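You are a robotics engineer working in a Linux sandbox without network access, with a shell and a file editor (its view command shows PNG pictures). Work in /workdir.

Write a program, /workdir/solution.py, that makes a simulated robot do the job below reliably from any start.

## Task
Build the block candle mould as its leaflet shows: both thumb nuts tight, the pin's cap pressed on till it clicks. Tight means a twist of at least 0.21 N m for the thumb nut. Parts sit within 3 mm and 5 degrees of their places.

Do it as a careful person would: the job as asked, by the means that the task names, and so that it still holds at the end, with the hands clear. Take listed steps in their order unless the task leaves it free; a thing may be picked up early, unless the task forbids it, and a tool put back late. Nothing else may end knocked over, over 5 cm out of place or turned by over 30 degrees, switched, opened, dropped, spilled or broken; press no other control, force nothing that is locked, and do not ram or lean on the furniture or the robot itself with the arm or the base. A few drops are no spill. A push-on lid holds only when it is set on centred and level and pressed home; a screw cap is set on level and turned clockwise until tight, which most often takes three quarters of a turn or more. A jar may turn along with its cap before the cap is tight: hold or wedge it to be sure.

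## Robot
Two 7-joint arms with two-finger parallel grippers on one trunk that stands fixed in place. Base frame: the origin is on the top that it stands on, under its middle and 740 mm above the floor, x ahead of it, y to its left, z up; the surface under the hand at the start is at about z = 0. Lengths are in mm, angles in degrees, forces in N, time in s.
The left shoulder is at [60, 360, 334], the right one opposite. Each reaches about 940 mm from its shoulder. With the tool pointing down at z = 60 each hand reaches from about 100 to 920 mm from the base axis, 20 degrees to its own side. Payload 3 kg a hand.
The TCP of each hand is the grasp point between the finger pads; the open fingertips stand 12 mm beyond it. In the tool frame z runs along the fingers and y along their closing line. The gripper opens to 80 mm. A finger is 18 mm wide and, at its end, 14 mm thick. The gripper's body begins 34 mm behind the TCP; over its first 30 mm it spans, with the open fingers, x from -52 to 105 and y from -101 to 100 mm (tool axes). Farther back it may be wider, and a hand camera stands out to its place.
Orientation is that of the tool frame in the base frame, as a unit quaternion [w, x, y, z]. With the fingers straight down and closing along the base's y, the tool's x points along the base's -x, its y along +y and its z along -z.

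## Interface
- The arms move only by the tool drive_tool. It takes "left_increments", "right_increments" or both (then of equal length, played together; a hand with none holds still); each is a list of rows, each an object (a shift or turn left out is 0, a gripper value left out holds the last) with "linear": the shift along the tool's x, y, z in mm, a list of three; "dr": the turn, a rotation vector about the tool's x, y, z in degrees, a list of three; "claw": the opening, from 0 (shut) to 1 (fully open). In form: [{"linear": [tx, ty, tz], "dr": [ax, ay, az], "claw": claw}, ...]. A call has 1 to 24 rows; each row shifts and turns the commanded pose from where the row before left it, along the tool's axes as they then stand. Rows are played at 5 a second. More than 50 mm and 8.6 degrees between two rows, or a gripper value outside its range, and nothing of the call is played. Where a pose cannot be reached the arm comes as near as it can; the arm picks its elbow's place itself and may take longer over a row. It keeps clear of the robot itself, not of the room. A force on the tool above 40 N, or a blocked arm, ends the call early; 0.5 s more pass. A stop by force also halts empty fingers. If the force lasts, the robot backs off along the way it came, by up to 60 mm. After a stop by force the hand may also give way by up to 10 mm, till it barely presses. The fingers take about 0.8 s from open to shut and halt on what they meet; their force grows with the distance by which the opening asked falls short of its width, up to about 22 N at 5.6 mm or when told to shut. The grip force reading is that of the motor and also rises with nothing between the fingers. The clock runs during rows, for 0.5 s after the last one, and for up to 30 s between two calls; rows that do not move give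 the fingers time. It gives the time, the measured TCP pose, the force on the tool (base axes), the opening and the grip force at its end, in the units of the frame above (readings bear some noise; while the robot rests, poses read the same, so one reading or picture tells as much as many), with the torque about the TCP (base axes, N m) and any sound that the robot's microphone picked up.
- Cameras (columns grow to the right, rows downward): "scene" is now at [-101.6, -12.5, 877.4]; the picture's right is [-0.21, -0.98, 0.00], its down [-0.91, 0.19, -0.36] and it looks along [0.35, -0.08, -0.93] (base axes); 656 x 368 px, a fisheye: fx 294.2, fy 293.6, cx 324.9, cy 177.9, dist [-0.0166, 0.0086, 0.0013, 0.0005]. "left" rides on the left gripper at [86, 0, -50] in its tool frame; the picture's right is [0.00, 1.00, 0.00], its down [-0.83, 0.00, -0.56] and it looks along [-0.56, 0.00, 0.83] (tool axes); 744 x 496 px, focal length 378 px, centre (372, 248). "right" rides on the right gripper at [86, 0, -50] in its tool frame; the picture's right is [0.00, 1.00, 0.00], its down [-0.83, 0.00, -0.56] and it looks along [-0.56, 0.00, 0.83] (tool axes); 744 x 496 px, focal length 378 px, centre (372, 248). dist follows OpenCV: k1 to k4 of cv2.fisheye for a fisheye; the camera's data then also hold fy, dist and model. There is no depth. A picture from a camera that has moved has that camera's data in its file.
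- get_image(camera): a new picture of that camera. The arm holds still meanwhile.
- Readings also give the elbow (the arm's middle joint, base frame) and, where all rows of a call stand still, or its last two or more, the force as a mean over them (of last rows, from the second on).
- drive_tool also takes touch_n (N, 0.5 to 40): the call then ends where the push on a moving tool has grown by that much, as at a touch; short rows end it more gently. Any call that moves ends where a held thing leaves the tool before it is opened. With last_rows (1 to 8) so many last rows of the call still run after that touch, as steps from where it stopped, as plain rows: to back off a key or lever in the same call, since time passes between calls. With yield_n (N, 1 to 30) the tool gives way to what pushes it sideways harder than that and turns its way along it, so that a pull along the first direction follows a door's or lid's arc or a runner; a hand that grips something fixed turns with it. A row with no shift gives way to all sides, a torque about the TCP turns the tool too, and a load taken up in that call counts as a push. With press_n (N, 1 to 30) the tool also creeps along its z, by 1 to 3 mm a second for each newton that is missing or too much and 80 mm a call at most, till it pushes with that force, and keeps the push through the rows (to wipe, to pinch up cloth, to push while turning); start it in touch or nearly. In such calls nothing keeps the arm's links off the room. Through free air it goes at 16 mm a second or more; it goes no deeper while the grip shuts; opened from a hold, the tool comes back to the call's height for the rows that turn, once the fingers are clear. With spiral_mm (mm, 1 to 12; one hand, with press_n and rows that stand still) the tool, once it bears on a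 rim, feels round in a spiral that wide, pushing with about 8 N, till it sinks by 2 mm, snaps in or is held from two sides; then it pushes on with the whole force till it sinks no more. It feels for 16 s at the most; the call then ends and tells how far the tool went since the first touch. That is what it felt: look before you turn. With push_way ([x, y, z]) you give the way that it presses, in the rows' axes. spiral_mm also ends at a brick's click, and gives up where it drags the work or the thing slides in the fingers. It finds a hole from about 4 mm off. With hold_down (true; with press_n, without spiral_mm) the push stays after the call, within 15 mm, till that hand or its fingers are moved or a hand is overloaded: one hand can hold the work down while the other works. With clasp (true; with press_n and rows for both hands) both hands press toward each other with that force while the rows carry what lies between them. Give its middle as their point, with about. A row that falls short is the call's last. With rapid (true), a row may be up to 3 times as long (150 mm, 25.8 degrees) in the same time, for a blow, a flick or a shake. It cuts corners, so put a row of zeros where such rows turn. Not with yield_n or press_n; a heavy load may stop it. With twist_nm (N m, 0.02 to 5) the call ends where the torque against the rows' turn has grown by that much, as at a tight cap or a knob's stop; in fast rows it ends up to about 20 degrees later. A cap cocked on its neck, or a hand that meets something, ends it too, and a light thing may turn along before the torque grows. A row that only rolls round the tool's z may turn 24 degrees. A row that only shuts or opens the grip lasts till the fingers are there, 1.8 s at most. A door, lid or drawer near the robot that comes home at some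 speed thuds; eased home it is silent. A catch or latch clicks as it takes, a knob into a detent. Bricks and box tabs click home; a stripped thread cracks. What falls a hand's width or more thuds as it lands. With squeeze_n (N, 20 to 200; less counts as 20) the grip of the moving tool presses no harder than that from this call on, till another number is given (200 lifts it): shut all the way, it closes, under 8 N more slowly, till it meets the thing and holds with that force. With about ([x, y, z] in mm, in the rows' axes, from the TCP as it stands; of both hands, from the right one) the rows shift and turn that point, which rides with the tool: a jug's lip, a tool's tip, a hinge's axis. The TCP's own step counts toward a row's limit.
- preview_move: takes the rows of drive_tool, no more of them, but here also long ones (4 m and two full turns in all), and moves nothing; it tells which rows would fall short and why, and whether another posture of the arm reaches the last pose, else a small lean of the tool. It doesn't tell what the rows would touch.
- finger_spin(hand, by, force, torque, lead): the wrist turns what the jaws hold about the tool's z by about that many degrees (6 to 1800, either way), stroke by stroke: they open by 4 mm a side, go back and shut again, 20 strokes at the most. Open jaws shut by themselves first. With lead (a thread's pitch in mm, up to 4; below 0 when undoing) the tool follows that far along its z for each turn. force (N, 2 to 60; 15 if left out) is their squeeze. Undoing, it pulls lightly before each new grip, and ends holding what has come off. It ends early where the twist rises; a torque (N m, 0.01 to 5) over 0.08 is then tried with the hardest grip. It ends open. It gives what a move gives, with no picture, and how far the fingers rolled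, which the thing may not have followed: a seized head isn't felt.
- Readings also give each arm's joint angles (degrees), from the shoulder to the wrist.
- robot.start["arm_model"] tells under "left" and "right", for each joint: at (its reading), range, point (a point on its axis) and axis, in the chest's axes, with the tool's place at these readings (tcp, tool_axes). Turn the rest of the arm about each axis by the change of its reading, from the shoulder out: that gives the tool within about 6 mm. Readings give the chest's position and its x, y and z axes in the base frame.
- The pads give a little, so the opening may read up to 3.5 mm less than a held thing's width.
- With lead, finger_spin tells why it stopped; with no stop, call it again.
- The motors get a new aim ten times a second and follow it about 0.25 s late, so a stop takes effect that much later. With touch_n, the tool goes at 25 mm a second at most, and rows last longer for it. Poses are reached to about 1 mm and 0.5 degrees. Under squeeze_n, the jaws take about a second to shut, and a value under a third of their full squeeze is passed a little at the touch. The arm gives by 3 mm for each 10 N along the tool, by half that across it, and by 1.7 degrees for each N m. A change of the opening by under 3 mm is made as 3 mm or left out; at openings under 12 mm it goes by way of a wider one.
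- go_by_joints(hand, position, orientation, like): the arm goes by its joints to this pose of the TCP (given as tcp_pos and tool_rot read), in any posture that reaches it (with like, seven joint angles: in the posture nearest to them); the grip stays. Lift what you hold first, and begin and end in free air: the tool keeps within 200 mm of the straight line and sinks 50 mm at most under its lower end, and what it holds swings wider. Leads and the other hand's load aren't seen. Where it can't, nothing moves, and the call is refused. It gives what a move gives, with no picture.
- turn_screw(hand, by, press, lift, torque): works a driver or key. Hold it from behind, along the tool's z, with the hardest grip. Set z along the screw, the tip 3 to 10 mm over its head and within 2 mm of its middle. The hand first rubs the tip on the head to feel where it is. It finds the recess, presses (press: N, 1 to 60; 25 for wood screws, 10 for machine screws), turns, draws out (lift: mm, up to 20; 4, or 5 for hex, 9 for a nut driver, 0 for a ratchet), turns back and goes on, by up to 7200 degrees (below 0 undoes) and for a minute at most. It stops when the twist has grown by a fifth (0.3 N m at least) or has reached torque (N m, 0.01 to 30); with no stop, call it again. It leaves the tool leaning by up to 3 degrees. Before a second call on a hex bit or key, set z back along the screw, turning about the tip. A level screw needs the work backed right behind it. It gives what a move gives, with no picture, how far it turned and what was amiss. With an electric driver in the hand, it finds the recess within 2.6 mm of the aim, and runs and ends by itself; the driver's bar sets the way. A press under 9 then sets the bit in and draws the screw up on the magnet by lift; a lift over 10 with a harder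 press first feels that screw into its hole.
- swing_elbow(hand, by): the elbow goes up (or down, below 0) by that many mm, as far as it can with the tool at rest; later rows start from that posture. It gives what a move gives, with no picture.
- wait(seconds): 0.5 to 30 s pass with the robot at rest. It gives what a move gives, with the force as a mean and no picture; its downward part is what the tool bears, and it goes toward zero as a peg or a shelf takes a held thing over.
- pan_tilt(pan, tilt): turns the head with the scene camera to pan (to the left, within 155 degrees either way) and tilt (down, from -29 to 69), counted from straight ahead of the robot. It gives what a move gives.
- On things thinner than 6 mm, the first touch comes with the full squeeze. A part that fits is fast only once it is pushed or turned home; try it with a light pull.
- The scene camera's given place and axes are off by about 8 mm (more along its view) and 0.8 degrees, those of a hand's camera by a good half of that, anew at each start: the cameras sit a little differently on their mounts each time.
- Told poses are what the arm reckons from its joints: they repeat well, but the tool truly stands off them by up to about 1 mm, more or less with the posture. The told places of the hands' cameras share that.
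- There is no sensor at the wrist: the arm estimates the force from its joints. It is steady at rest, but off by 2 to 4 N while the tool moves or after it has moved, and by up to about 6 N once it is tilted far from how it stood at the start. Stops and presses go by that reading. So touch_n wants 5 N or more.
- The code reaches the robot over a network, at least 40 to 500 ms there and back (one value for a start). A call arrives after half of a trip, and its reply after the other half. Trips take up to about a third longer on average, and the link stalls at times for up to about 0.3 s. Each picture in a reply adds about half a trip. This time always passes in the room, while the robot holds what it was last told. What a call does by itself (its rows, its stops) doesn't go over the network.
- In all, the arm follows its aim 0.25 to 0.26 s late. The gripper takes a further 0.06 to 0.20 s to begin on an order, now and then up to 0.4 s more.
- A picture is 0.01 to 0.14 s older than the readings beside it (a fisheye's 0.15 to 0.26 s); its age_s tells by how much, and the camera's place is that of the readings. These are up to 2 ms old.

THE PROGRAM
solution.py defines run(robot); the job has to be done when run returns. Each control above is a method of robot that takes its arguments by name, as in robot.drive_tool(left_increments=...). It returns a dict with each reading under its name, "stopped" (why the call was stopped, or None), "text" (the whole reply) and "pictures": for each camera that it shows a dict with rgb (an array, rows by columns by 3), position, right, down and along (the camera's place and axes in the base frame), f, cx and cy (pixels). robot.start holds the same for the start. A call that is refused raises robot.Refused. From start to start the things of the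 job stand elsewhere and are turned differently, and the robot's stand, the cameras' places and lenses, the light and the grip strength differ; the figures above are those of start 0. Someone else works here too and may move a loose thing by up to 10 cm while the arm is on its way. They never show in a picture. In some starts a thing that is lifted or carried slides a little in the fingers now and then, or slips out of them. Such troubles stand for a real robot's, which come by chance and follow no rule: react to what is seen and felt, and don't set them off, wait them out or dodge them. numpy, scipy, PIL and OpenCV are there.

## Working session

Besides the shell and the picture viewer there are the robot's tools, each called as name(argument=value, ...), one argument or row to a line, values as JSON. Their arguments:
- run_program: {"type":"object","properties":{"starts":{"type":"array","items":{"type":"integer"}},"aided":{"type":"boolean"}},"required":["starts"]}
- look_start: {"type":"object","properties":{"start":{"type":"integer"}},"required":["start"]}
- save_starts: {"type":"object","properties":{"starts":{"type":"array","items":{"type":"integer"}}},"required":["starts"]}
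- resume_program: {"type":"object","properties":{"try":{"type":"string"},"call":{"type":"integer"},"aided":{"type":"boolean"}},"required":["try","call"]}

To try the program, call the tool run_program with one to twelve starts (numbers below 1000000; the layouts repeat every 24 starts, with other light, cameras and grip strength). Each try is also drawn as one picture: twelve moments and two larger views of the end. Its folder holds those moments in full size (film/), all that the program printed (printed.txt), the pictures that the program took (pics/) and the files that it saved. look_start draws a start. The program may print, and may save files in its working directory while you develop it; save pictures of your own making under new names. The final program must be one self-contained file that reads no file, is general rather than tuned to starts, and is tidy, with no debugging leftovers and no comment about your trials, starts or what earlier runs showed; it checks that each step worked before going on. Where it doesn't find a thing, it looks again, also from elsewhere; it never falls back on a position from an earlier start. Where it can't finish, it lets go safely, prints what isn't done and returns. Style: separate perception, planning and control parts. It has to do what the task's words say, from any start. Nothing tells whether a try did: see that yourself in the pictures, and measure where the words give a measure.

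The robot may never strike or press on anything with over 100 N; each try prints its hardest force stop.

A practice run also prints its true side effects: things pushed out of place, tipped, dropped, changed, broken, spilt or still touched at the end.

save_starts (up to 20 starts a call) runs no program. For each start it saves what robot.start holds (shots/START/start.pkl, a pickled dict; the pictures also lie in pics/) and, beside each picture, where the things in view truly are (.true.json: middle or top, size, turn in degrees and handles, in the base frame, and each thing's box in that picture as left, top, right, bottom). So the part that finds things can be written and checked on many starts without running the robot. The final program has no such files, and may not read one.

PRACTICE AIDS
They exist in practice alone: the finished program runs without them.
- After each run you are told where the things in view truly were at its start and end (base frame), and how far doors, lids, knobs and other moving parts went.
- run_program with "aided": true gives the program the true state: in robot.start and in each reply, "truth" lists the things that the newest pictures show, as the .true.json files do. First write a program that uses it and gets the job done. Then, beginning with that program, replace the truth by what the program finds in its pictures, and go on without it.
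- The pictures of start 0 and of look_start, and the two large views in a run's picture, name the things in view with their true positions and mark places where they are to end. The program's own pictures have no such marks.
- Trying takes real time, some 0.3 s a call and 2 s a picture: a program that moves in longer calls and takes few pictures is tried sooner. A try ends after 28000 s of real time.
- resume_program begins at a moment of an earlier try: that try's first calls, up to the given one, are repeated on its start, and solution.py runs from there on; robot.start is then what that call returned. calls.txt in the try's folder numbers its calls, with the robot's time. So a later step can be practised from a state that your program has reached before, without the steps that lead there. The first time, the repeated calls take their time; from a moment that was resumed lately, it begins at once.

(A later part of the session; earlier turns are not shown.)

```bash
cd /workdir; cat src/30_perception.py src/40_arm_model.py
```

```text
# ================================================================================================
# Perception
# ================================================================================================

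# Spans of hue (degrees), saturation, and brightness as a share of the picture's median.
PAINTS = {
    'metal': ((0, 360), (0, 0.3), (0.25, 9)), 'paper': ((0, 360), (0, 0.35), (0.5, 9)),
    'black': ((0, 360), (0, 0.45), (0, 0.7)), 'wood': ((18, 48), (0.2, 0.75), (0.3, 9)),
    'pink': ((305, 368), (0.12, 0.6), (0.5, 9)), 'red': ((345, 378), (0.4, 1), (0.3, 9)),
    'brass': ((25, 62), (0.5, 1), (0.3, 9)), 'teal': ((140, 215), (0.12, 1), (0.15, 9)),
    'amber': ((20, 55), (0.2, 0.9), (0.25, 9)),
}
LYING = (4, 4, 0.7, 0.3, 0.3, 4)  # how far a first guess at a thing on the table may be off
UNSEEN = 0.35  # what an edge counts for where a picture can't show it


@dataclass
class Sighting:
    pose: np.ndarray
    support: float  # the share of the edge points in view that lie on an edge of the picture
    points: int


def best_of(sightings):
    return max(sightings, key=lambda seen: seen.support, default=Sighting(shift(), 0.0, 0))


class View:
    """One picture of a hand camera, with the pose of the tool and the camera's place on it."""

    def __init__(self, picture, tool, mount, opening):
        self.rgb = picture['rgb'].astype(np.float32)
        self.focal, self.centre = picture['f'], np.array([picture['cx'], picture['cy']]) - 0.5
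        self.tool, self.mount, self.opening = tool, mount, opening
        self.in_front = [(tool, hand_solids(opening)[:6])]
        self._maps = {}

    def past(self, pose, solids):
        """The same picture, blind also where it shows a part in the hand."""
        view = copy.copy(self)
        view.in_front, view._maps = [*self.in_front, (pose, solids)], {}
        return view

    @property
    def camera(self):
        return self.tool @ self.mount

    @property
    def eye(self):
        return self.camera[:3, 3]

    def pixels(self, points):
        local = (points - self.eye) @ self.camera[:3, :3]
        return local[..., :2] / np.maximum(local[..., 2:], 1e-3) * self.focal + self.centre

    def cells(self, points):
        """Rows and columns of points; those outside the picture fall on its border."""
        at = np.clip(self.pixels(points) + 0.5, 0, np.array(self.rgb.shape[1::-1]) - 1).astype(int)
        return at[..., 1], at[..., 0]

    def _kept(self, key, make):
        if key not in self._maps:
            self._maps[key] = make()
        return self._maps[key]

    @property
    def blind(self):
        """The picture's border, and where it shows the fingers."""
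        def make():
            mask = np.ones(self.rgb.shape[:2], np.uint8)
            mask[6:-6, 6:-6] = 0
            for pose, solids in self.in_front:
                for solid in solids:
                    skin = carry(pose, box_skin(solid, 20))
                    ahead = self.pixels(skin[(skin - self.eye) @ self.camera[:3, 2] > 10])
                    if len(ahead):
                        cv2.fillConvexPoly(mask, cv2.convexHull(ahead.round().astype(np.int32)), 1)
            return cv2.dilate(mask, np.ones((5, 5), np.uint8)) > 0
        return self._kept('blind', make)

    def painted(self, paint):
        """1 where the picture shows a paint, 0 where it doesn't, a half where it is blind or dazzled."""
        def make():
            hue, saturation, value = cv2.split(cv2.cvtColor(cv2.blur(self.rgb, (3, 3)), cv2.COLOR_RGB2HSV))
            hues, *spans = PAINTS[paint]
            mask = (hue - hues[0]) % 360 <= hues[1] - hues[0]
            for levels, (low, high) in zip((saturation, value / np.median(value[~self.blind])), spans):
                mask &= (levels >= low) & (levels <= high)
            glare = (value > 235) & ~mask
            return np.where(self.blind | glare, 0.5, mask).astype(np.float32)
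        return self._kept(paint, make)

    def edge_maps(self, spread):
        """For eight ways of an edge: how clear an edge of that way lies within so many pixels."""
        def make():
            smooth = cv2.GaussianBlur(self.rgb, (0, 0), 0.8)
            gx, gy = (cv2.Sobel(smooth, -1, *order, scale=1 / 8) for order in ((1, 0), (0, 1)))
            rises = [np.linalg.norm(gy * np.float32(np.cos(way)) - gx * np.float32(np.sin(way)), axis=2)
                     for way in np.arange(8) * np.pi / 8]
            disc = cv2.getStructuringElement(cv2.MORPH_ELLIPSE, (2 * spread + 1,) * 2)
            maps = []
            for k in range(8):
                clear = np.clip((rises[k] - 1.5 * rises[k - 4] - 1) / 8, 0, 1)
                clear = cv2.blur(cv2.dilate(clear, disc), (spread | 1, spread | 1))
                maps.append(np.where(self.blind, UNSEEN, clear))
            return np.array(maps, np.float32)
        return self._kept(spread, make)

    def sees(self, points, blockers):
        """Which points are in the picture and behind none of the (pose, boxes) blockers."""
        seen = ~self.blind[self.cells(points)]
        for pose, solids in blockers:
            starts = carry(inverse(pose), points)[:, None]
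            ways = unit(carry(inverse(pose), self.eye) - starts) + 1e-9
            low, high = (solids[:, 0] + 0.3 - starts) / ways, (solids[:, 1] - 0.3 - starts) / ways
            enter, leave = np.minimum(low, high).max(axis=2), np.maximum(low, high).min(axis=2)
            near = np.linalg.norm(self.eye - points, axis=1)[:, None]
            seen &= ~((enter > 0.5) & (enter < leave) & (enter < near)).any(axis=1)
        return seen

    def edge_offsets(self, at, across, reach):
        """How far across, in pixels, the picture's edge lies from each point, and if there is one."""
        steps = np.arange(-reach - 1, reach + 1.01, 0.5)
        beside = np.array([-1, 0, 1])[:, None] * (across[:, None, None, ::-1] * [1, -1])
        grid = at[:, None, None] + steps[:, None, None] * across[:, None, None] + beside
        samples = cv2.remap(self.rgb, grid.reshape(len(at), -1, 2).astype(np.float32), None, cv2.INTER_CUBIC)
        profile = samples.reshape(len(at), len(steps), 3, 3).mean(axis=2)
        rise = np.linalg.norm(profile[:, 2:] - profile[:, :-2], axis=2)
        before, here, after, steps = rise[:, :-2], rise[:, 1:-1], rise[:, 2:], steps[2:-2]
        merit = here * (here >= before) * (here >= after) * np.exp(-0.5 * (steps / reach) ** 2)
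        best = np.arange(len(at)), merit.argmax(axis=1)
        bend = np.minimum(before - 2 * here + after, -1e-6)[best]
        return steps[best[1]] + np.clip(0.25 * (before - after)[best] / bend, -0.25, 0.25), merit[best] > 6

    def outline(self, shape, pose, blockers):
        """The edge points of a shape that this picture should show, and the edges' ways."""
        points, ways = shape.seen_from(carry(inverse(pose), self.eye))
        seen = self.sees(carry(pose, points), [*blockers, (pose, shape.solids)])
        return points[seen], ways[seen]


def fit(views, shape, start, pivot, slack, blockers=(), reaches=(4, 3, 2, 1.5, 1.5)):
    """Draws a pose onto the pictures' edges. Slack is how far it may be off, in the pivot's axes."""
    def placed(step):
        return pivot @ nudge(step) @ inverse(pivot) @ start

    step, stiffness = np.zeros(6), 1 / np.square(slack)
    for reach in reaches:
        pose, rows = placed(step), [np.zeros((0, 8))]
        for view in views:
            points, ways = view.outline(shape, pose, blockers)
            if len(points):
                at = view.pixels(carry(pose, points))
                across = unit(view.pixels(carry(pose, points + 0.1 * ways)) - at)[:, ::-1] * [1, -1]
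                slopes = [((view.pixels(carry(placed(step + small), points)) - at) * across).sum(axis=1)
                          for small in np.eye(6) * 0.01]
                rows.append(np.c_[np.transpose(slopes) / 0.01, np.transpose(view.edge_offsets(at, across, reach))])
        rows = np.concatenate(rows)
        slopes, offsets, found, change = rows[:, :6], rows[:, 6], rows[:, 7] > 0, np.zeros(6)
        for _ in range(5):
            weights = found / (1 + ((offsets - slopes @ change) / max(0.35, reach / 4)) ** 2)
            change = np.linalg.solve(slopes.T * weights @ slopes + np.diag(stiffness),
                                     slopes.T * weights @ offsets - stiffness * step)
        step = step + change
    on_edge = found & (np.abs(offsets - slopes @ change) < 0.8)
    return Sighting(placed(step), on_edge.sum() / max(len(rows), 1), len(rows))


def edge_merit(view, shape, pose, shifts, grain, blockers):
    """How well a shape's edges lie on the picture's when it is moved by each of some close shifts."""
    middle = shift(*shifts.mean(axis=0)) @ pose
    facing = len(shape.seen_from(carry(inverse(middle), view.eye))[0])
    points, ways = view.outline(shape, middle, blockers)
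    if not len(points):
        return np.full(len(shifts), UNSEEN)
    some = np.linspace(0, len(points) - 1, min(len(points), 110)).astype(int)
    way = view.pixels(carry(middle, (points + ways)[some])) - view.pixels(carry(middle, points[some]))
    bins = np.round(np.arctan2(way[:, 1], way[:, 0]) * 8 / np.pi).astype(int) % 8
    spread = int(np.clip(0.7 * grain * view.focal / np.linalg.norm(view.eye - middle[:3, 3]), 1, 6))
    merit = view.edge_maps(spread)[(bins, *view.cells(carry(pose, points[some]) + shifts[:, None]))]
    return UNSEEN + (merit.mean(axis=1) - UNSEEN) * len(points) / facing


def paint_merit(views, kind, pose, shifts=np.zeros((1, 3))):
    """The share of a thing's spots that show its paint, when it is moved by each of the shifts."""
    points = carry(pose, kind.spots) + shifts[:, None]
    return np.mean([view.painted(kind.paint)[view.cells(points)].mean(axis=1) for view in views], axis=0)


def likely_poses(views, shape, trials, grain, blockers):
    """Trials are pairs of a pose and shifts for it. Gives the best of every patch, best first."""
    best = {}
    for pose, shifts in trials:
        patches = (shifts[:, :2] + 25) // 50 @ [1, 1000]
        for patch in np.unique(patches):
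            near = shifts[patches == patch]
            merit = np.mean([edge_merit(view, shape, pose, near, grain, blockers) for view in views], axis=0)
            if merit.max() > best.get(patch, (-1,))[0]:
                best[patch] = merit.max(), shift(*near[merit.argmax()]) @ pose
    return [pose for _, pose in sorted(best.values(), key=lambda pair: -pair[0])]


def lattice(step, *halves):
    """Points a step apart in a box around the origin."""
    axes = [np.arange(-(half // step), half // step + 1) * step for half in halves]
    return np.stack(np.meshgrid(*axes, indexing='ij'), -1).reshape(-1, len(halves)).astype(float)


def track(views, shape, pose, slack, blockers, pivot=None):
    """Finds a shape about where it should be: tries poses within twice the slack, then fits the best."""
    pivot = pose if pivot is None else pivot
    corners = carry(inverse(pivot) @ pose, shape.corners)
    levers = np.radians([np.linalg.norm(np.delete(corners, axis, 1), axis=1).max() for axis in range(3)])
    spans = 2 * np.r_[slack[:3], levers * slack[3:]]
    grain = max(2.5 * np.linalg.norm(views[-1].eye - pose[:3, 3]) / views[-1].focal, spans.max() / 6.1)
    shifts, trials = lattice(grain, *spans[:3]) @ pivot[:3, :3].T, []
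    for swing in lattice(grain, *spans[3:]):
        turned = pivot @ turn(*swing / levers) @ inverse(pivot) @ pose
        merit = np.mean([edge_merit(view, shape, turned, shifts, grain, blockers) for view in views], axis=0)
        merit -= 0.02 * (np.linalg.norm(shifts, axis=1) + np.linalg.norm(swing)) / spans.max()
        trials.append((merit.max(), shift(*shifts[merit.argmax()]) @ turned))
    starts = [pose, *(start for _, start in sorted(trials, key=lambda trial: -trial[0])[:2])]
    return best_of(fit(views, shape, start, pivot, slack, blockers, (6, 4, 3, 2, 1.5, 1.5)) for start in starts)


def find_again(views, shape, pose, slack, wide_slack, blockers, pivot=None):
    """Tracks a shape that should not have moved. Gives the sighting and whether it clearly did move."""
    steady = track(views, shape, pose, slack, blockers, pivot)
    if steady.support < 0.85:
        moved = track(views, shape, pose, wide_slack, blockers, pivot)
        if moved.support > steady.support + 0.15:
            return moved, True
    return steady, False


class Grip:
    """A part in a hand, and what the hand's pictures show of how it sits there."""
    FIRM, SLID = (0.2, 0.6, 0.2, 0.5, 0.1, 0.5), (3, 0.6, 4, 0.5, 5, 0.5)  # slacks in the tool's axes

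    def __init__(self, side, thing, hold, pose, opening):
        self.side, self.thing, self.planned, self.opening = side, thing, hold, opening
        self.pose = self.anchor = pose
        self.squash = np.diag([1, opening / hold.width if thing.kind is PAD else 1, 1, 1])
        self.support = 1.0

    @property
    def hold(self):
        if self.planned.rough or is_near(self.planned.pose, inverse(self.pose), 1.5, 1.5):
            return self.planned
        return Hold(inverse(self.pose), self.planned.width)

    def watch(self, view):
        """Fits the part to a picture of its hand. Gives the picture for looking past the part."""
        shape, frame = self.thing.kind.shape, view.tool @ self.squash
        seen, slid = find_again([view], shape, frame @ self.anchor, self.FIRM, self.SLID, (), view.tool)
        self.support = seen.support
        if seen.support > 0.4:
            self.pose = inverse(frame) @ seen.pose
            self.pose[:3, :3] = Rotation.from_matrix(self.pose[:3, :3]).as_matrix()
            if slid:
                log('  SLID', as_step(self.pose @ inverse(self.anchor)))
                self.anchor = self.pose
        return view.past(view.tool @ self.pose, shape.solids)


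def true_mount(views, shape, poses, blockers):
    """The camera's place on the tool that lets a shape's poses in several pictures agree best."""
    marks = [view.outline(shape, pose, blockers)[0][::5] for view, pose in zip(views, poses)]
    seen = [view.pixels(carry(pose, points)) for view, pose, points in zip(views, poses, marks)]

    def misses(steps):
        mount, pose, rows = views[0].mount @ nudge(steps[:6]), poses[0] @ nudge(steps[6:]), []
        for view, points, pixels in zip(views, marks, seen):
            local = carry(inverse(view.tool @ mount) @ pose, points)
            rows.append((local[:, :2] / local[:, 2:] * view.focal + view.centre - pixels).ravel())
        return np.concatenate([*rows, steps[:6] / [5, 5, 5, 0.5, 0.5, 0.5]])

    steps = least_squares(misses, np.zeros(12), loss='soft_l1', f_scale=0.5).x
    return views[0].mount @ nudge(steps[:6]), float(np.sqrt(np.mean(misses(steps) ** 2)))


class Table:
    """Where pictures from above show the table top bare, and where something covers it."""
    GRAIN, CORNER, CELLS = 3.0, np.array([-90.0, -870.0]), (250, 460)

    def __init__(self, views):
        self.views = views
        grid = np.dstack([np.indices(self.CELLS).transpose(1, 2, 0) * self.GRAIN + self.CORNER,
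                          np.zeros(self.CELLS)])
        before_robot = (np.abs(grid[..., :2] - [280, -80]) < [200, 380]).all(axis=2)
        bare = np.zeros(self.CELLS, np.uint8)
        for view in views:
            cells = view.cells(grid)
            tint = np.log(cv2.blur(view.rgb, (3, 3))[cells] + 1) @ [[-0.5, 0.5], [1, 0], [-0.5, -0.5]]
            seen = ~view.blind[cells]
            sample = tint[seen & before_robot]
            green, warm = np.median(sample[sample[:, 0] > np.percentile(sample[:, 0], 45)], axis=0)
            bare |= seen & (np.abs(tint - [1.3 * green, warm]) < [0.78 * green, 0.07]).all(axis=2)
        _, labels, stats, _ = cv2.connectedComponentsWithStats(cv2.morphologyEx(bare, cv2.MORPH_OPEN, np.ones((3, 3))))
        bare = np.uint8((labels > 0) & (stats[labels, cv2.CC_STAT_AREA] > 1000))
        top = cv2.fillConvexPoly(np.zeros_like(bare), cv2.convexHull(cv2.findNonZero(bare)), 1)
        self.points, self.covered = grid[top > 0], grid[top > bare]
        self._room = cv2.distanceTransform(bare, cv2.DIST_L2, 5) * self.GRAIN

    def room(self, points):
        """How far the table is bare around each point."""
        cells = np.clip((points[..., :2] - self.CORNER) / self.GRAIN + 0.5, 0, np.subtract(self.CELLS, 1)).astype(int)
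        return self._room[cells[..., 0], cells[..., 1]]

    def strangers(self, clutter):
        """Points on whatever covers the table ahead of the robot's feet, away from the known things."""
        points = self.covered[(np.abs(self.covered[:, 0] - 320) < 140)]
        return points[clutter.distance(points) > 40][::2] + [0, 0, 36]

    def find(self, kind, blockers, where=None, yaws=None):
        """Sightings of a kind that lies by itself on the table, best first."""
        grain = self.GRAIN * (2 if np.ptp(kind.shape.corners, axis=0).max() > 150 else 1)
        where, trials = self.covered if where is None else where, []
        where = where[((where[:, :2] - self.CORNER) % grain == 0).all(axis=1)]
        for rest in kind.rests:
            rest = shift(*-carry(rest, kind.spots[0])[:2]) @ rest
            outline = carry(rest, kind.shape.skin)[:, :2]
            step = np.degrees(1.5 * grain / np.linalg.norm(outline, axis=1).max())
            low, high = yaws or (0, kind.period if abs(rest[2, 2]) > 0.99 else 360)
            for yaw in np.arange(low, max(high, low + 1), step):
                pose, shifts = turn(z=yaw) @ rest, where
                for spot in carry(pose, kind.spots):
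                    shifts = shifts[self.room(shifts + spot) <= 2 * self.GRAIN]
                shifts = shifts[self._apartness(kind, pose, shifts) >= 0.3]
                trials.append((pose, shifts[paint_merit(self.views, kind, pose, shifts) >= 0.45]))
        found = []
        for pose in likely_poses(self.views, kind.shape, trials, grain, blockers)[:8]:
            seen = fit(self.views, kind.shape, pose, shift(*pose[:3, 3]), LYING, blockers)
            seen.support *= min(1, seen.points / 30) * (1 + paint_merit(self.views, kind, seen.pose)[0]) / 2
            seen.support *= min(1, 0.5 + self._apartness(kind, seen.pose)[0])
            found.append(seen)
        return sorted(found, key=lambda seen: -seen.support)

    def find_near(self, shape, pose, blockers):
        """The best sighting of a large shape that has been pushed along the table from a pose."""
        shifts = lattice(2 * self.GRAIN, 130, 130, 0)
        trials = [(turned_like(pose, yaw), shifts) for yaw in np.arange(-60, 61, 3)]
        return best_of(fit(self.views, shape, start, shift(*start[:3, 3]), LYING, blockers)
                       for start in likely_poses(self.views, shape, trials, 2 * self.GRAIN, blockers)[:6])

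    def _apartness(self, kind, pose, shifts=np.zeros((1, 3))):
        """The share of a band around a thing in which the table is bare."""
        corners = carry(pose, kind.shape.corners)[:, :2].astype(np.float32)
        middle, size, angle = cv2.minAreaRect(corners)
        band = cv2.boxPoints((middle, np.add(size, 18), angle))
        sides = np.roll(band, -1, axis=0) - band
        band = np.concatenate([corner + np.outer(np.arange(0.5, count) / count, side) for corner, side in zip(band, sides)
                               for count in [round(16 * np.linalg.norm(side) / np.linalg.norm(sides, axis=1).sum())]])
        return (self.room(band + shifts[:, None, :2]) > 0).mean(axis=1)


# ================================================================================================
# Planning
# ================================================================================================

class ArmModel:
    """Kinematics and rough bulk of one arm. A posture is a row of seven joint readings."""

    # Per joint: the twist and the side step from the joint before, then the step along the axis.
    LINKS = [turn(x=twist) @ shift(aside, 0, along) for twist, aside, along in (
        (0, 0, 0), (-90, 0, 0), (90, 0, 316), (90, 82.5, 0), (-90, -82.5, 384), (90, 0, 0), (90, 88, 207))]
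    ZERO = np.array([0, 0, 0, 0, 0, 180, 180.0])
    # Balls (x, y, z, radius) that fill the pedestal and each link; the last link is the tool.
    BALLS = (
        ((0, 0, -295, 76), (-75, 0, -295, 72), (0, 0, -225, 68)),
        ((0, 0, -160, 58), (0, -20, -100, 58), (0, -45, -50, 58), (0, -68, 0, 60)),
        ((0, 0, 68, 60), (0, -50, 45, 58), (0, -100, 20, 58), (0, -160, 0, 58)),
        ((0, 0, -90, 56), (40, 30, -35, 56), (82.5, 55, 0, 56)),
        ((0, 0, 55, 56), (-40, 35, 30, 56), (-82.5, 95, 0, 56)),
        ((0, 0, -230, 56), (0, 45, -180, 44), (0, 75, -125, 34), (0, 85, -65, 34), (0, 75, 0, 52)),
        ((0, 0, 0, 50), (45, 0, 0, 48), (88, 35, 0, 46), (88, -15, 0, 46)),
        ((0, 0, -130, 46), (0, 60, -125, 28), (97, 0, -60, 20), (55, 0, -80, 12), (-38, 0, -57, 22),
         *((0, y, z, 24) for y in (-82, -41, 0, 41, 82) for z in (-54, -88)),
         (0, -48, -5, 18), (0, 48, -5, 18)),
    )
    LINK_OF = np.concatenate([[k] * len(balls) for k, balls in enumerate(BALLS)])
    RADII = np.array([ball[3] for balls in BALLS for ball in balls], float)
    MAST = np.array([(-30, 0, 30, 58), (15, 0, 95, 34), (-30, 0, 95, 34),
                     *((-45 - 0.09 * z, 0, 110 + z, 26) for z in range(0, 700, 35)),
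                     (-130, 0, 880, 90)], float)

    def __init__(self, told, chest):
        self.shoulder = np.array(told['point'][0]) + chest
        self.limits = np.array(told['range'], float)
        side = np.sign(told['axis'][0][2])
        self.sense = np.array([side, 1, side, -1, side, -1, side])

    @classmethod
    def _link(cls, k, angles):
        spin = np.zeros(np.shape(angles) + (4, 4))
        spin[..., 0, 0] = spin[..., 1, 1] = np.cos(angles)
        spin[..., 1, 0] = np.sin(angles)
        spin[..., 0, 1] = -spin[..., 1, 0]
        spin[..., 2, 2] = spin[..., 3, 3] = 1
        return cls.LINKS[k] @ spin

    def frames(self, postures):
        """The frames of the pedestal and the seven links, for rows of postures."""
        angles = np.radians(np.atleast_2d(postures) * self.sense + self.ZERO)
        frames = [np.broadcast_to(shift(*self.shoulder), (len(angles), 4, 4))]
        for k in range(7):
            frames.append(frames[-1] @ self._link(k, angles[:, k]))
        return frames

    def balls(self, postures):
        return np.concatenate([(frame @ np.c_[np.array(balls)[:, :3], np.ones(len(balls))].T)[:, :3]
                               for frame, balls in zip(self.frames(postures), self.BALLS)],
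                              axis=2).transpose(0, 2, 1)

    def postures(self, pose, spacing=2.5):
        """The postures within the joint limits that reach a pose, for a sweep of the last joint."""
        last = np.radians(np.arange(*self.limits[6], spacing) * self.sense[6] + self.ZERO[6])
        wrist = pose @ inverse(self._link(6, last))
        seen = (inverse(wrist) @ np.r_[self.shoulder, 1])[:, :3]
        upper, lower = np.hypot(316, 82.5), np.hypot(384, 82.5)
        with np.errstate(invalid='ignore', divide='ignore'):
            bend = np.arccos(((seen ** 2).sum(1) - upper ** 2 - lower ** 2) / (2 * upper * lower))
            elbow = -bend - np.arctan2(82.5, 316) - np.arctan2(82.5, 384)
            along = inverse(self._link(3, np.nan_to_num(elbow)) @ self._link(4, 0.0)) @ [0, 0, -316, 1]
            roll = np.arcsin(seen[:, 2] / along[:, 0])
        found = []
        for fifth in (roll, np.pi - roll):
            sixth = (np.arctan2(along[:, 2], along[:, 0] * np.cos(fifth))
                     - np.arctan2(seen[:, 1], seen[:, 0]))
            forearm = self._link(3, elbow) @ self._link(4, fifth) @ self._link(5, sixth)
            ball = wrist[:, :3, :3] @ forearm[:, :3, :3].transpose(0, 2, 1)
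            for sign in (1, -1):
                found.append(np.c_[np.arctan2(sign * ball[:, 1, 2], sign * ball[:, 0, 2]),
                                   sign * np.arccos(np.clip(ball[:, 2, 2], -1, 1)),
                                   np.arctan2(sign * ball[:, 2, 1], -sign * ball[:, 2, 0]),
                                   elbow, fifth, sixth, last])
        middle = self.limits.mean(axis=1)
        found = (np.degrees(np.concatenate(found)) - self.ZERO) * self.sense
        found = (found - middle + 180) % 360 - 180 + middle
        return found[self.slack(found).min(axis=1) >= 0]

    def jacobians(self, postures):
        """The tool's poses, and how they move with each joint: mm per radian, and radians times 200."""
        frames = np.stack(self.frames(postures)[1:], axis=1)
        axes = frames[..., :3, 2] * self.sense[:, None]
        moves = np.cross(axes, frames[:, -1:, :3, 3] - frames[..., :3, 3])
        return frames[:, -1], np.concatenate([moves, 200 * axes], axis=2).transpose(0, 2, 1)

    def follow(self, postures, poses):
        """The postures that lead through close poses with the least motion; not a number where none does."""
        chain = []
        for pose in poses:
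            for _ in range(2):
                now, jacobians = self.jacobians(np.nan_to_num(postures))
                spin = pose[:3, :3] @ now[:, :3, :3].transpose(0, 2, 1)
                error = np.c_[pose[:3, 3] - now[:, :3, 3], 100 * (spin - spin.transpose(0, 2, 1))[:, [2, 0, 1], [1, 2, 0]]]
                across = jacobians.transpose(0, 2, 1)
                change = across @ np.linalg.solve(jacobians @ across + np.eye(6), error[..., None])
                postures = postures + np.degrees(change[..., 0])
            postures = np.where(np.abs(error).max(axis=1, keepdims=True) < 5, postures, np.nan)
            chain.append(postures)
        return np.array(chain)

    def slack(self, postures):
        """How far each joint is from its nearer limit."""
        return np.minimum(postures - self.limits[:, 0], self.limits[:, 1] - postures)

    @staticmethod
    def _gap(centres, radii, others, other_radii):
        spans = np.linalg.norm(centres[:, :, None] - others[:, None], axis=-1)
        return (spans - radii[:, None] - other_radii).min(axis=(1, 2))

    def own_gap(self, balls):
        """The least gap between the far links and the arm's own near links or the mast."""
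        hand, near, moving = self.LINK_OF >= 6, self.LINK_OF <= 2, self.LINK_OF >= 3
        forearm, foot = self.LINK_OF == 5, self.LINK_OF <= 1
        return np.min([
            self._gap(balls[:, hand], self.RADII[hand], balls[:, near], self.RADII[near]),
            self._gap(balls[:, forearm], self.RADII[forearm], balls[:, foot], self.RADII[foot]),
            self._gap(balls[:, moving], self.RADII[moving], self.MAST[None, :, :3], self.MAST[:, 3])],
            axis=0)

    def gap_to_arm(self, balls, other):
        return self._gap(balls, self.RADII, other, self.RADII)
```

```bash
cd /workdir; cat src/50_planner.py
```

```text
class Clutter:
    """Points on the skins of the things that an arm has to keep clear of."""

    def __init__(self, things, others):
        self.points = np.concatenate([[(0, 0, -999)], others,
                                      *(carry(thing.pose, thing.kind.shape.skin) for thing in things)])
        self.tree = cKDTree(self.points[::3])

    def distance(self, points):
        return np.minimum(self.tree.query(points, distance_upper_bound=150)[0], 150)

    def near(self, pose, reach):
        """The points within a level reach of a pose."""
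        return self.points[np.linalg.norm(self.points[:, :2] - pose[:2, 3], axis=1) < reach]


class Scene:
    """What the program knows of the things on the table. A part in a hand is not among them."""

    def __init__(self):
        self.things, self.table = [], None
        self.strangers = np.zeros((0, 3))  # points on things that are no part of the job

    def all_of(self, kind):
        return [thing for thing in self.things if thing.kind is kind]

    def blockers(self, *without):
        return [(thing.pose, thing.kind.shape.solids) for thing in self.things if thing not in without]

    def clutter(self, without=None, filled=()):
        """The clutter without one thing, as it will be once some more seats are filled."""
        coming = [Thing(seat.kind, seat.pose) for seat in filled]
        return Clutter([thing for thing in self.things if thing is not without] + coming, self.strangers)

    def free_slots(self, kind):
        slots = [slot for rack in self.all_of(RACK) for slot in rack_slots(rack) if slot.kind is kind]
        return [slot for slot in slots if all(apart(slot.pose, thing.pose) > 10 for thing in self.things)]


@dataclass(eq=False)
class Route:
    """A way between a gate high over the table and a pose for work, from which it rises straight up."""
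    side: str
    gate: np.ndarray
    above: np.ndarray
    lifted: np.ndarray
    work: np.ndarray
    posture: np.ndarray  # at the gate
    cost: float


@dataclass(eq=False)
class Move:
    """How one arm takes a part to a seat."""
    thing: Thing
    hold: Hold
    fetch: Route
    seat: Seat
    twin: np.ndarray
    drop: float
    bring: Route
    cost: float


GATE_HEIGHT = 330.0
ROOM = box((-400, 720), (-1000, 560), (12, 1400))  # the arms stay within this
PARKED = {'left': upright(300, 370, 540) @ FINGERS_DOWN, 'right': upright(250, -590, 540, -45) @ FINGERS_DOWN}
ARM_COSTS = {'right': 0.0, 'left': 2.0}
STROKE = 60.0  # how far a nut is turned in one grip
# How a route may bow on its way up: a step and a tilt toward a bearing, which is 0 away from the shoulder.
BOWS = ((0, 0, 0), (45, 0, 0), (0, 15, 0), (90, 0, 0), (-45, 0, 0), (40, 15, 70), (40, 15, -70), (-90, 0, 0),
        (0, -15, 0))


def gap_to_solids(points, pose, solids):
    """The least distance from some points to each of some boxes at a pose, up to 10 mm."""
    local = (points - pose[:3, 3]) @ pose[:3, :3]
    near = ((local > solids[:, 0].min(axis=0) - 10) & (local < solids[:, 1].max(axis=0) + 10)).all(axis=1)
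    return box_distance(local[near], solids).min(axis=0, initial=10)


def hand_is_clear(points, poses, opening):
    solids = hand_solids(opening)
    needed = np.where(np.arange(len(solids)) < 6, 0.8, 4.0)
    for pose in poses:
        lowest = pose[2, 3] + (solids * pose[2, :3]).min(axis=1).sum(axis=1)
        if (lowest < needed).any() or (
                gap_to_solids(points[points[:, 2] > lowest.min() - 5], pose, solids) < needed).any():
            return False
    return True


def opening_for(hold, taking):
    return min(80.0, max(hold.width + (16 if taking else 8), 13))


def stroke_poses(axis, start, angle=STROKE):
    """The poses of a tool that turns a nut clockwise about an upright axis."""
    pivot = shift(*axis[:3, 3])
    return [pivot @ turn(z=-turned) @ inverse(pivot) @ start for turned in np.linspace(0, angle, int(abs(angle) / 7.6) + 2)]


class Planner:
    """Chooses the arm, the hold and the arm's postures for each move of a part."""

    def __init__(self, scene, models):
        self.scene, self.models = scene, models
        self.refused = []  # the routes that the robot said it can't follow
        self.parked = {}
        for side, model in models.items():
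            postures = model.postures(PARKED[side])
            plain = [yaw_of(PARKED[side] @ FINGERS_DOWN), 0, 0]
            self.parked[side] = postures[np.abs(postures[:, [0, 2, 4]] - plain).sum(axis=1).argmin()]
        self.other_arm = {side: models[other].balls(self.parked[other])
                          for side, other in itertools.permutations(models)}

    def gaps(self, side, postures, clutter):
        """For each posture, the arm's gaps to its own body, to the other arm and to the room's things."""
        model = self.models[side]
        balls = model.balls(postures)
        links = (model.LINK_OF >= 3) & (model.LINK_OF <= 6)
        room = np.minimum(-box_distance(balls[:, links], [ROOM])[..., 0], clutter.distance(balls[:, links]))
        return np.c_[model.own_gap(balls), model.gap_to_arm(balls, self.other_arm[side]),
                     (room - model.RADII[links]).min(axis=1)]

    def strain(self, side, postures, clutter):
        """How awkward each posture is; infinite where the arm is at a limit or too near anything."""
        model, strain = self.models[side], np.full(len(postures), np.inf)
        usable = np.nan_to_num(model.slack(postures).min(axis=1)) >= 1.5
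        if usable.any():
            postures = postures[usable]
            agility = np.linalg.svd(model.jacobians(postures)[1], compute_uv=False)[:, -1]
            margins = np.c_[model.slack(postures) / 15, (agility - 15) / 50,
                            (self.gaps(side, postures, clutter) - [20, 20, 0]) / [46, 46, 25]]
            costs = 4 * (np.clip(1 - margins, 0, 1) ** 2).sum(axis=1) + np.abs(postures[:, [2, 4]]).sum(axis=1) / 300
            strain[usable] = np.where(margins.min(axis=1) > 0, costs, np.inf)
        return strain

    def stances(self, side, pose, clutter):
        """The usable postures for a pose, easiest first, and their strains."""
        postures = self.models[side].postures(pose)
        strain = self.strain(side, postures, clutter)
        order = np.argsort(strain)[:np.isfinite(strain).sum()]
        return postures[order], strain[order]

    def trace(self, side, starts, poses, clutter):
        """Follows poses from several postures. Gives the last postures and the cost of each way."""
        model = self.models[side]
        chain = model.follow(starts, poses)
        worst = self.strain(side, chain[::-2].reshape(-1, 7), clutter).reshape(-1, len(starts)).max(axis=0)
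        cramped = np.nan_to_num(model.slack(chain)).min(axis=(0, 2)) < 8
        return chain[-1], 0.3 * worst + 2.5 * cramped

    def sweep_is_clear(self, side, start, end, clutter, load):
        """Whether the arm and its load stay in free air while the joints turn evenly."""
        model = self.models[side]
        postures = np.linspace(start, end, int(np.abs(end - start).max() / 4) + 2)
        hand, tools = model.LINK_OF == 7, model.frames(postures)[-1]
        gaps = [*(self.gaps(side, postures, clutter) - [14, 14, 0]).T,
                (clutter.distance(model.balls(postures)[:, hand]) - model.RADII[hand]).min(axis=1),
                tools[:, 2, 3] - GATE_HEIGHT + 60]
        if load is not None:
            gaps.append(clutter.distance([carry(tool, load) for tool in tools]).min(axis=1))
        return all(gap.min() >= min(12, gap[0], gap[-1]) - 1 for gap in gaps)

    def way(self, side, start, end, load=None):
        """Postures that lead from one posture in free air to another. The load is a held part's points."""
        clutter = self.scene.clutter()
        if self.sweep_is_clear(side, start, end, clutter, load):
            return [end]
        chance = np.random.default_rng(0)
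        for spread in (20, 35, 55):
            vias = start + chance.uniform(0.2, 0.8, (1500, 1)) * (end - start) + chance.normal(0, spread, (1500, 7))
            tools = self.models[side].frames(vias)[-1]
            vias = vias[(tools[:, 2, 3] > GATE_HEIGHT) & (tools[:, 2, 2] < -0.4)]
            vias = vias[self.strain(side, vias, clutter) < 5]
            vias = sorted(vias, key=lambda via: np.linalg.norm(via - start) + np.linalg.norm(via - end))[:30]
            firsts = [via for via in vias if self.sweep_is_clear(side, start, via, clutter, load)]
            lasts = [via for via in vias if self.sweep_is_clear(side, via, end, clutter, load)]
            for first, last in sorted(itertools.product(firsts, lasts), key=lambda pair: pair[0] is not pair[1]):
                if self.sweep_is_clear(side, first, last, clutter, load):
                    return [first, end] if first is last else [first, last, end]
        return None

    def route(self, side, kind, hold, work, rise, opening, clutter, limit=np.inf, stroke=()):
        """The easiest route by which a hand gets to a part and away again, with it or without, or None.

        The stroke is a row of poses that the hand has to go through from the pose for work.
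        """
        model, near = self.models[side], clutter.near(work, 300)
        if not hand_is_clear(near, [work, *stroke], opening):
            return None
        starts, strain = self.stances(side, work, clutter)
        lifted = between(work, shift(z=rise) @ work, 12)
        if not len(starts) or strain[0] > limit or not hand_is_clear(near, lifted, opening):
            return None
        some = np.unique((np.linspace(0, 1, 26) ** 1.5 * (len(starts) - 1)).astype(int))
        strain = strain[some] + (2 * self.trace(side, starts[some], stroke, clutter)[1] if stroke else 0)
        starts = model.follow(starts[some], lifted[::-2][::-1])[-1]
        usable = np.isfinite(strain + self.strain(side, starts, clutter))
        starts, strain, best = starts[usable], strain[usable], None
        with_part = np.r_[near, carry(work @ inverse(hold.pose), kind.shape.skin)]
        outward = np.degrees(np.arctan2(*(work[:2, 3] - model.shoulder[:2])[::-1]))
        for step, tilt, bearing in BOWS if usable.any() else ():
            pivot = upright(*lifted[-1][:3, 3], outward + bearing)
            above = pivot @ shift(step, 0, 40) @ turn(y=tilt) @ inverse(pivot) @ lifted[-1]
            gate = shift(z=max(GATE_HEIGHT - above[2, 3], 1)) @ above
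            way = between(lifted[-1], above, 15) + between(above, gate, 30)
            if hand_is_clear(with_part, way, opening) and all(
                    gap_to_solids(near, pose @ inverse(hold.pose), kind.shape.solids).min() > 3 for pose in way):
                ends, costs = self.trace(side, starts, way, clutter)
                costs += strain + abs(step) / 150 + abs(tilt) / 25 + self.doubt(side, work, ends)
                if costs.min() < (np.inf if best is None else best.cost):
                    best = Route(side, gate, above, lifted[-1], work, ends[costs.argmin()], costs.min())
                if costs.min() < strain.min() + 1:
                    break
        return best

    def doubt(self, side, work, postures):
        """What it costs more to try a route like some that were refused."""
        costs = np.zeros(len(postures))
        for route in self.refused:
            off = as_step(inverse(route.work) @ work)
            if route.side == side and np.linalg.norm(off[:3]) < 20 and np.linalg.norm(off[3:]) < 30:
                same = (np.abs(postures - route.posture).max(axis=1) < 20) & (np.abs(off).max() < 3)
                costs += np.where(same, np.inf, 1.5)
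        return costs

    def direct(self, thing, seats, grip=None, filled=()):
        """The easiest move of a part to one of the seats in one hold, or None.

        With a grip, the part is in that hand already. The move is made once some more seats are filled.
        """
        clutter, kind, routes, best = self.scene.clutter(thing, filled), thing.kind, {}, None

        def route(side, hold, work, rise, opening, limit):
            key = side, rise, opening, *work.round(2).ravel()
            if key not in routes:
                routes[key] = self.route(side, kind, hold, work, rise, opening, clutter, limit)
            return routes[key]

        options = [(grip.side, grip.hold)] if grip else itertools.product(ARM_COSTS, kind.holds)
        for side, hold in sorted(options, key=lambda option: ARM_COSTS[option[0]] + option[1].cost):
            spent = ARM_COSTS[side] + hold.cost
            limit = np.inf if best is None else best.cost - spent - 0.8
            if limit < 0:
                break
            ends, fetch = list(self.ends(seats, hold, clutter)), None
            if ends and not grip:
                rise = 6 if hold.rough else 25
                fetch = route(side, hold, thing.pose @ hold.pose, rise, opening_for(hold, True), 2 * limit)
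                if fetch is None:
                    continue
                spent += 0.5 * fetch.cost
            for seat, twin, drop, work in ends:
                bring = route(side, hold, work, seat.depth - drop + 16, opening_for(hold, False), limit)
                cost = np.inf if bring is None else spent + bring.cost + drop / 25
                if cost < (np.inf if best is None else best.cost):
                    best = Move(thing, hold, fetch, seat, twin, drop, bring, cost)
        return best

    @staticmethod
    def ends(seats, hold, clutter):
        """The ways in which the hand has room to set a part on a seat: with the least drop for each twin."""
        for seat in seats:
            near = clutter.near(seat.pose, 300)
            for twin in () if hold.rough and seat.on else seat.kind.twins:
                for drop in seat.drops:
                    work = shift(z=drop) @ seat.pose @ twin @ hold.pose
                    if hand_is_clear(near, [work], opening_for(hold, False)):
                        yield seat, twin, drop, work
                        break

    def free_spots(self, thing, filled=()):
        """Where a part can be set down: in the rack, or on bare table where the arms have most room."""
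        if thing.kind in RACKED:
            return self.scene.free_slots(thing.kind)
        clutter = self.scene.clutter(thing, filled)
        radius = np.linalg.norm(thing.kind.shape.corners[:, :2], axis=1).max()
        spots = lattice(20, 180, 500, 0) + [320, -200, 0]
        spots = spots[(self.scene.table.room(spots) > radius + 8) & (clutter.distance(spots) > radius + 15)]
        reach = np.linalg.norm(spots[:, :2] - self.models['right'].shoulder[:2], axis=1)
        merit = (clutter.distance(spots + [0, 0, 90]) + np.minimum(clutter.distance(spots), 70)
                 - np.maximum(np.abs(reach - 440) - 130, 0))
        chosen = []
        for spot in spots[np.argsort(-merit)]:
            if len(chosen) < 8 and all(np.linalg.norm(spot - other) > 60 for other in chosen):
                chosen.append(spot)
        return [Seat(thing.kind, upright(*spot, yaw), 0) for spot in chosen
                for yaw in np.arange(0, thing.kind.period or 1, 45)]

    def relay(self, thing, seats, grip=None, filled=()):
        """A move that sets a part down where a direct move can take it to one of the seats, or None."""
        best, found = None, dict(vars(thing))
        for spot in self.free_spots(thing, filled):
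            thing.put(spot.pose)
            second = self.direct(thing, seats, None, filled)
            vars(thing).update(found)
            first = second and self.direct(thing, [spot], grip)
            if first:
                first.cost += second.cost + 3
                if best is None or first.cost < best.cost:
                    best = first
                if second.cost < 6:
                    break
        return best

    def move(self, things, seats, grip=None):
        """The next move toward having one of some parts on one of some seats, or None."""
        moves = [self.direct(thing, seats, grip) for thing in things]
        if not any(move and move.cost < 12 for move in moves):
            moves += [self.relay(thing, seats, grip) for thing in things]
        return min(filter(None, moves), key=lambda move: move.cost, default=None)

    def turning(self, nut, place):
        """The easiest hold in which a nut can be turned down to its place, and the route to it, or None."""
        clutter, best, least = self.scene.clutter(nut), None, np.inf
        for side, hold in itertools.product(ARM_COSTS, NUT.holds):
            spent, work = ARM_COSTS[side] + hold.cost, place @ hold.pose
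            if not hold.rough and spent < least:
                route = self.route(side, NUT, hold, work, 30, opening_for(hold, False), clutter, least - spent,
                                   stroke_poses(place, work)[1:])
                if route and spent + route.cost < least:
                    best, least = (hold, route), spent + route.cost
        return best
```

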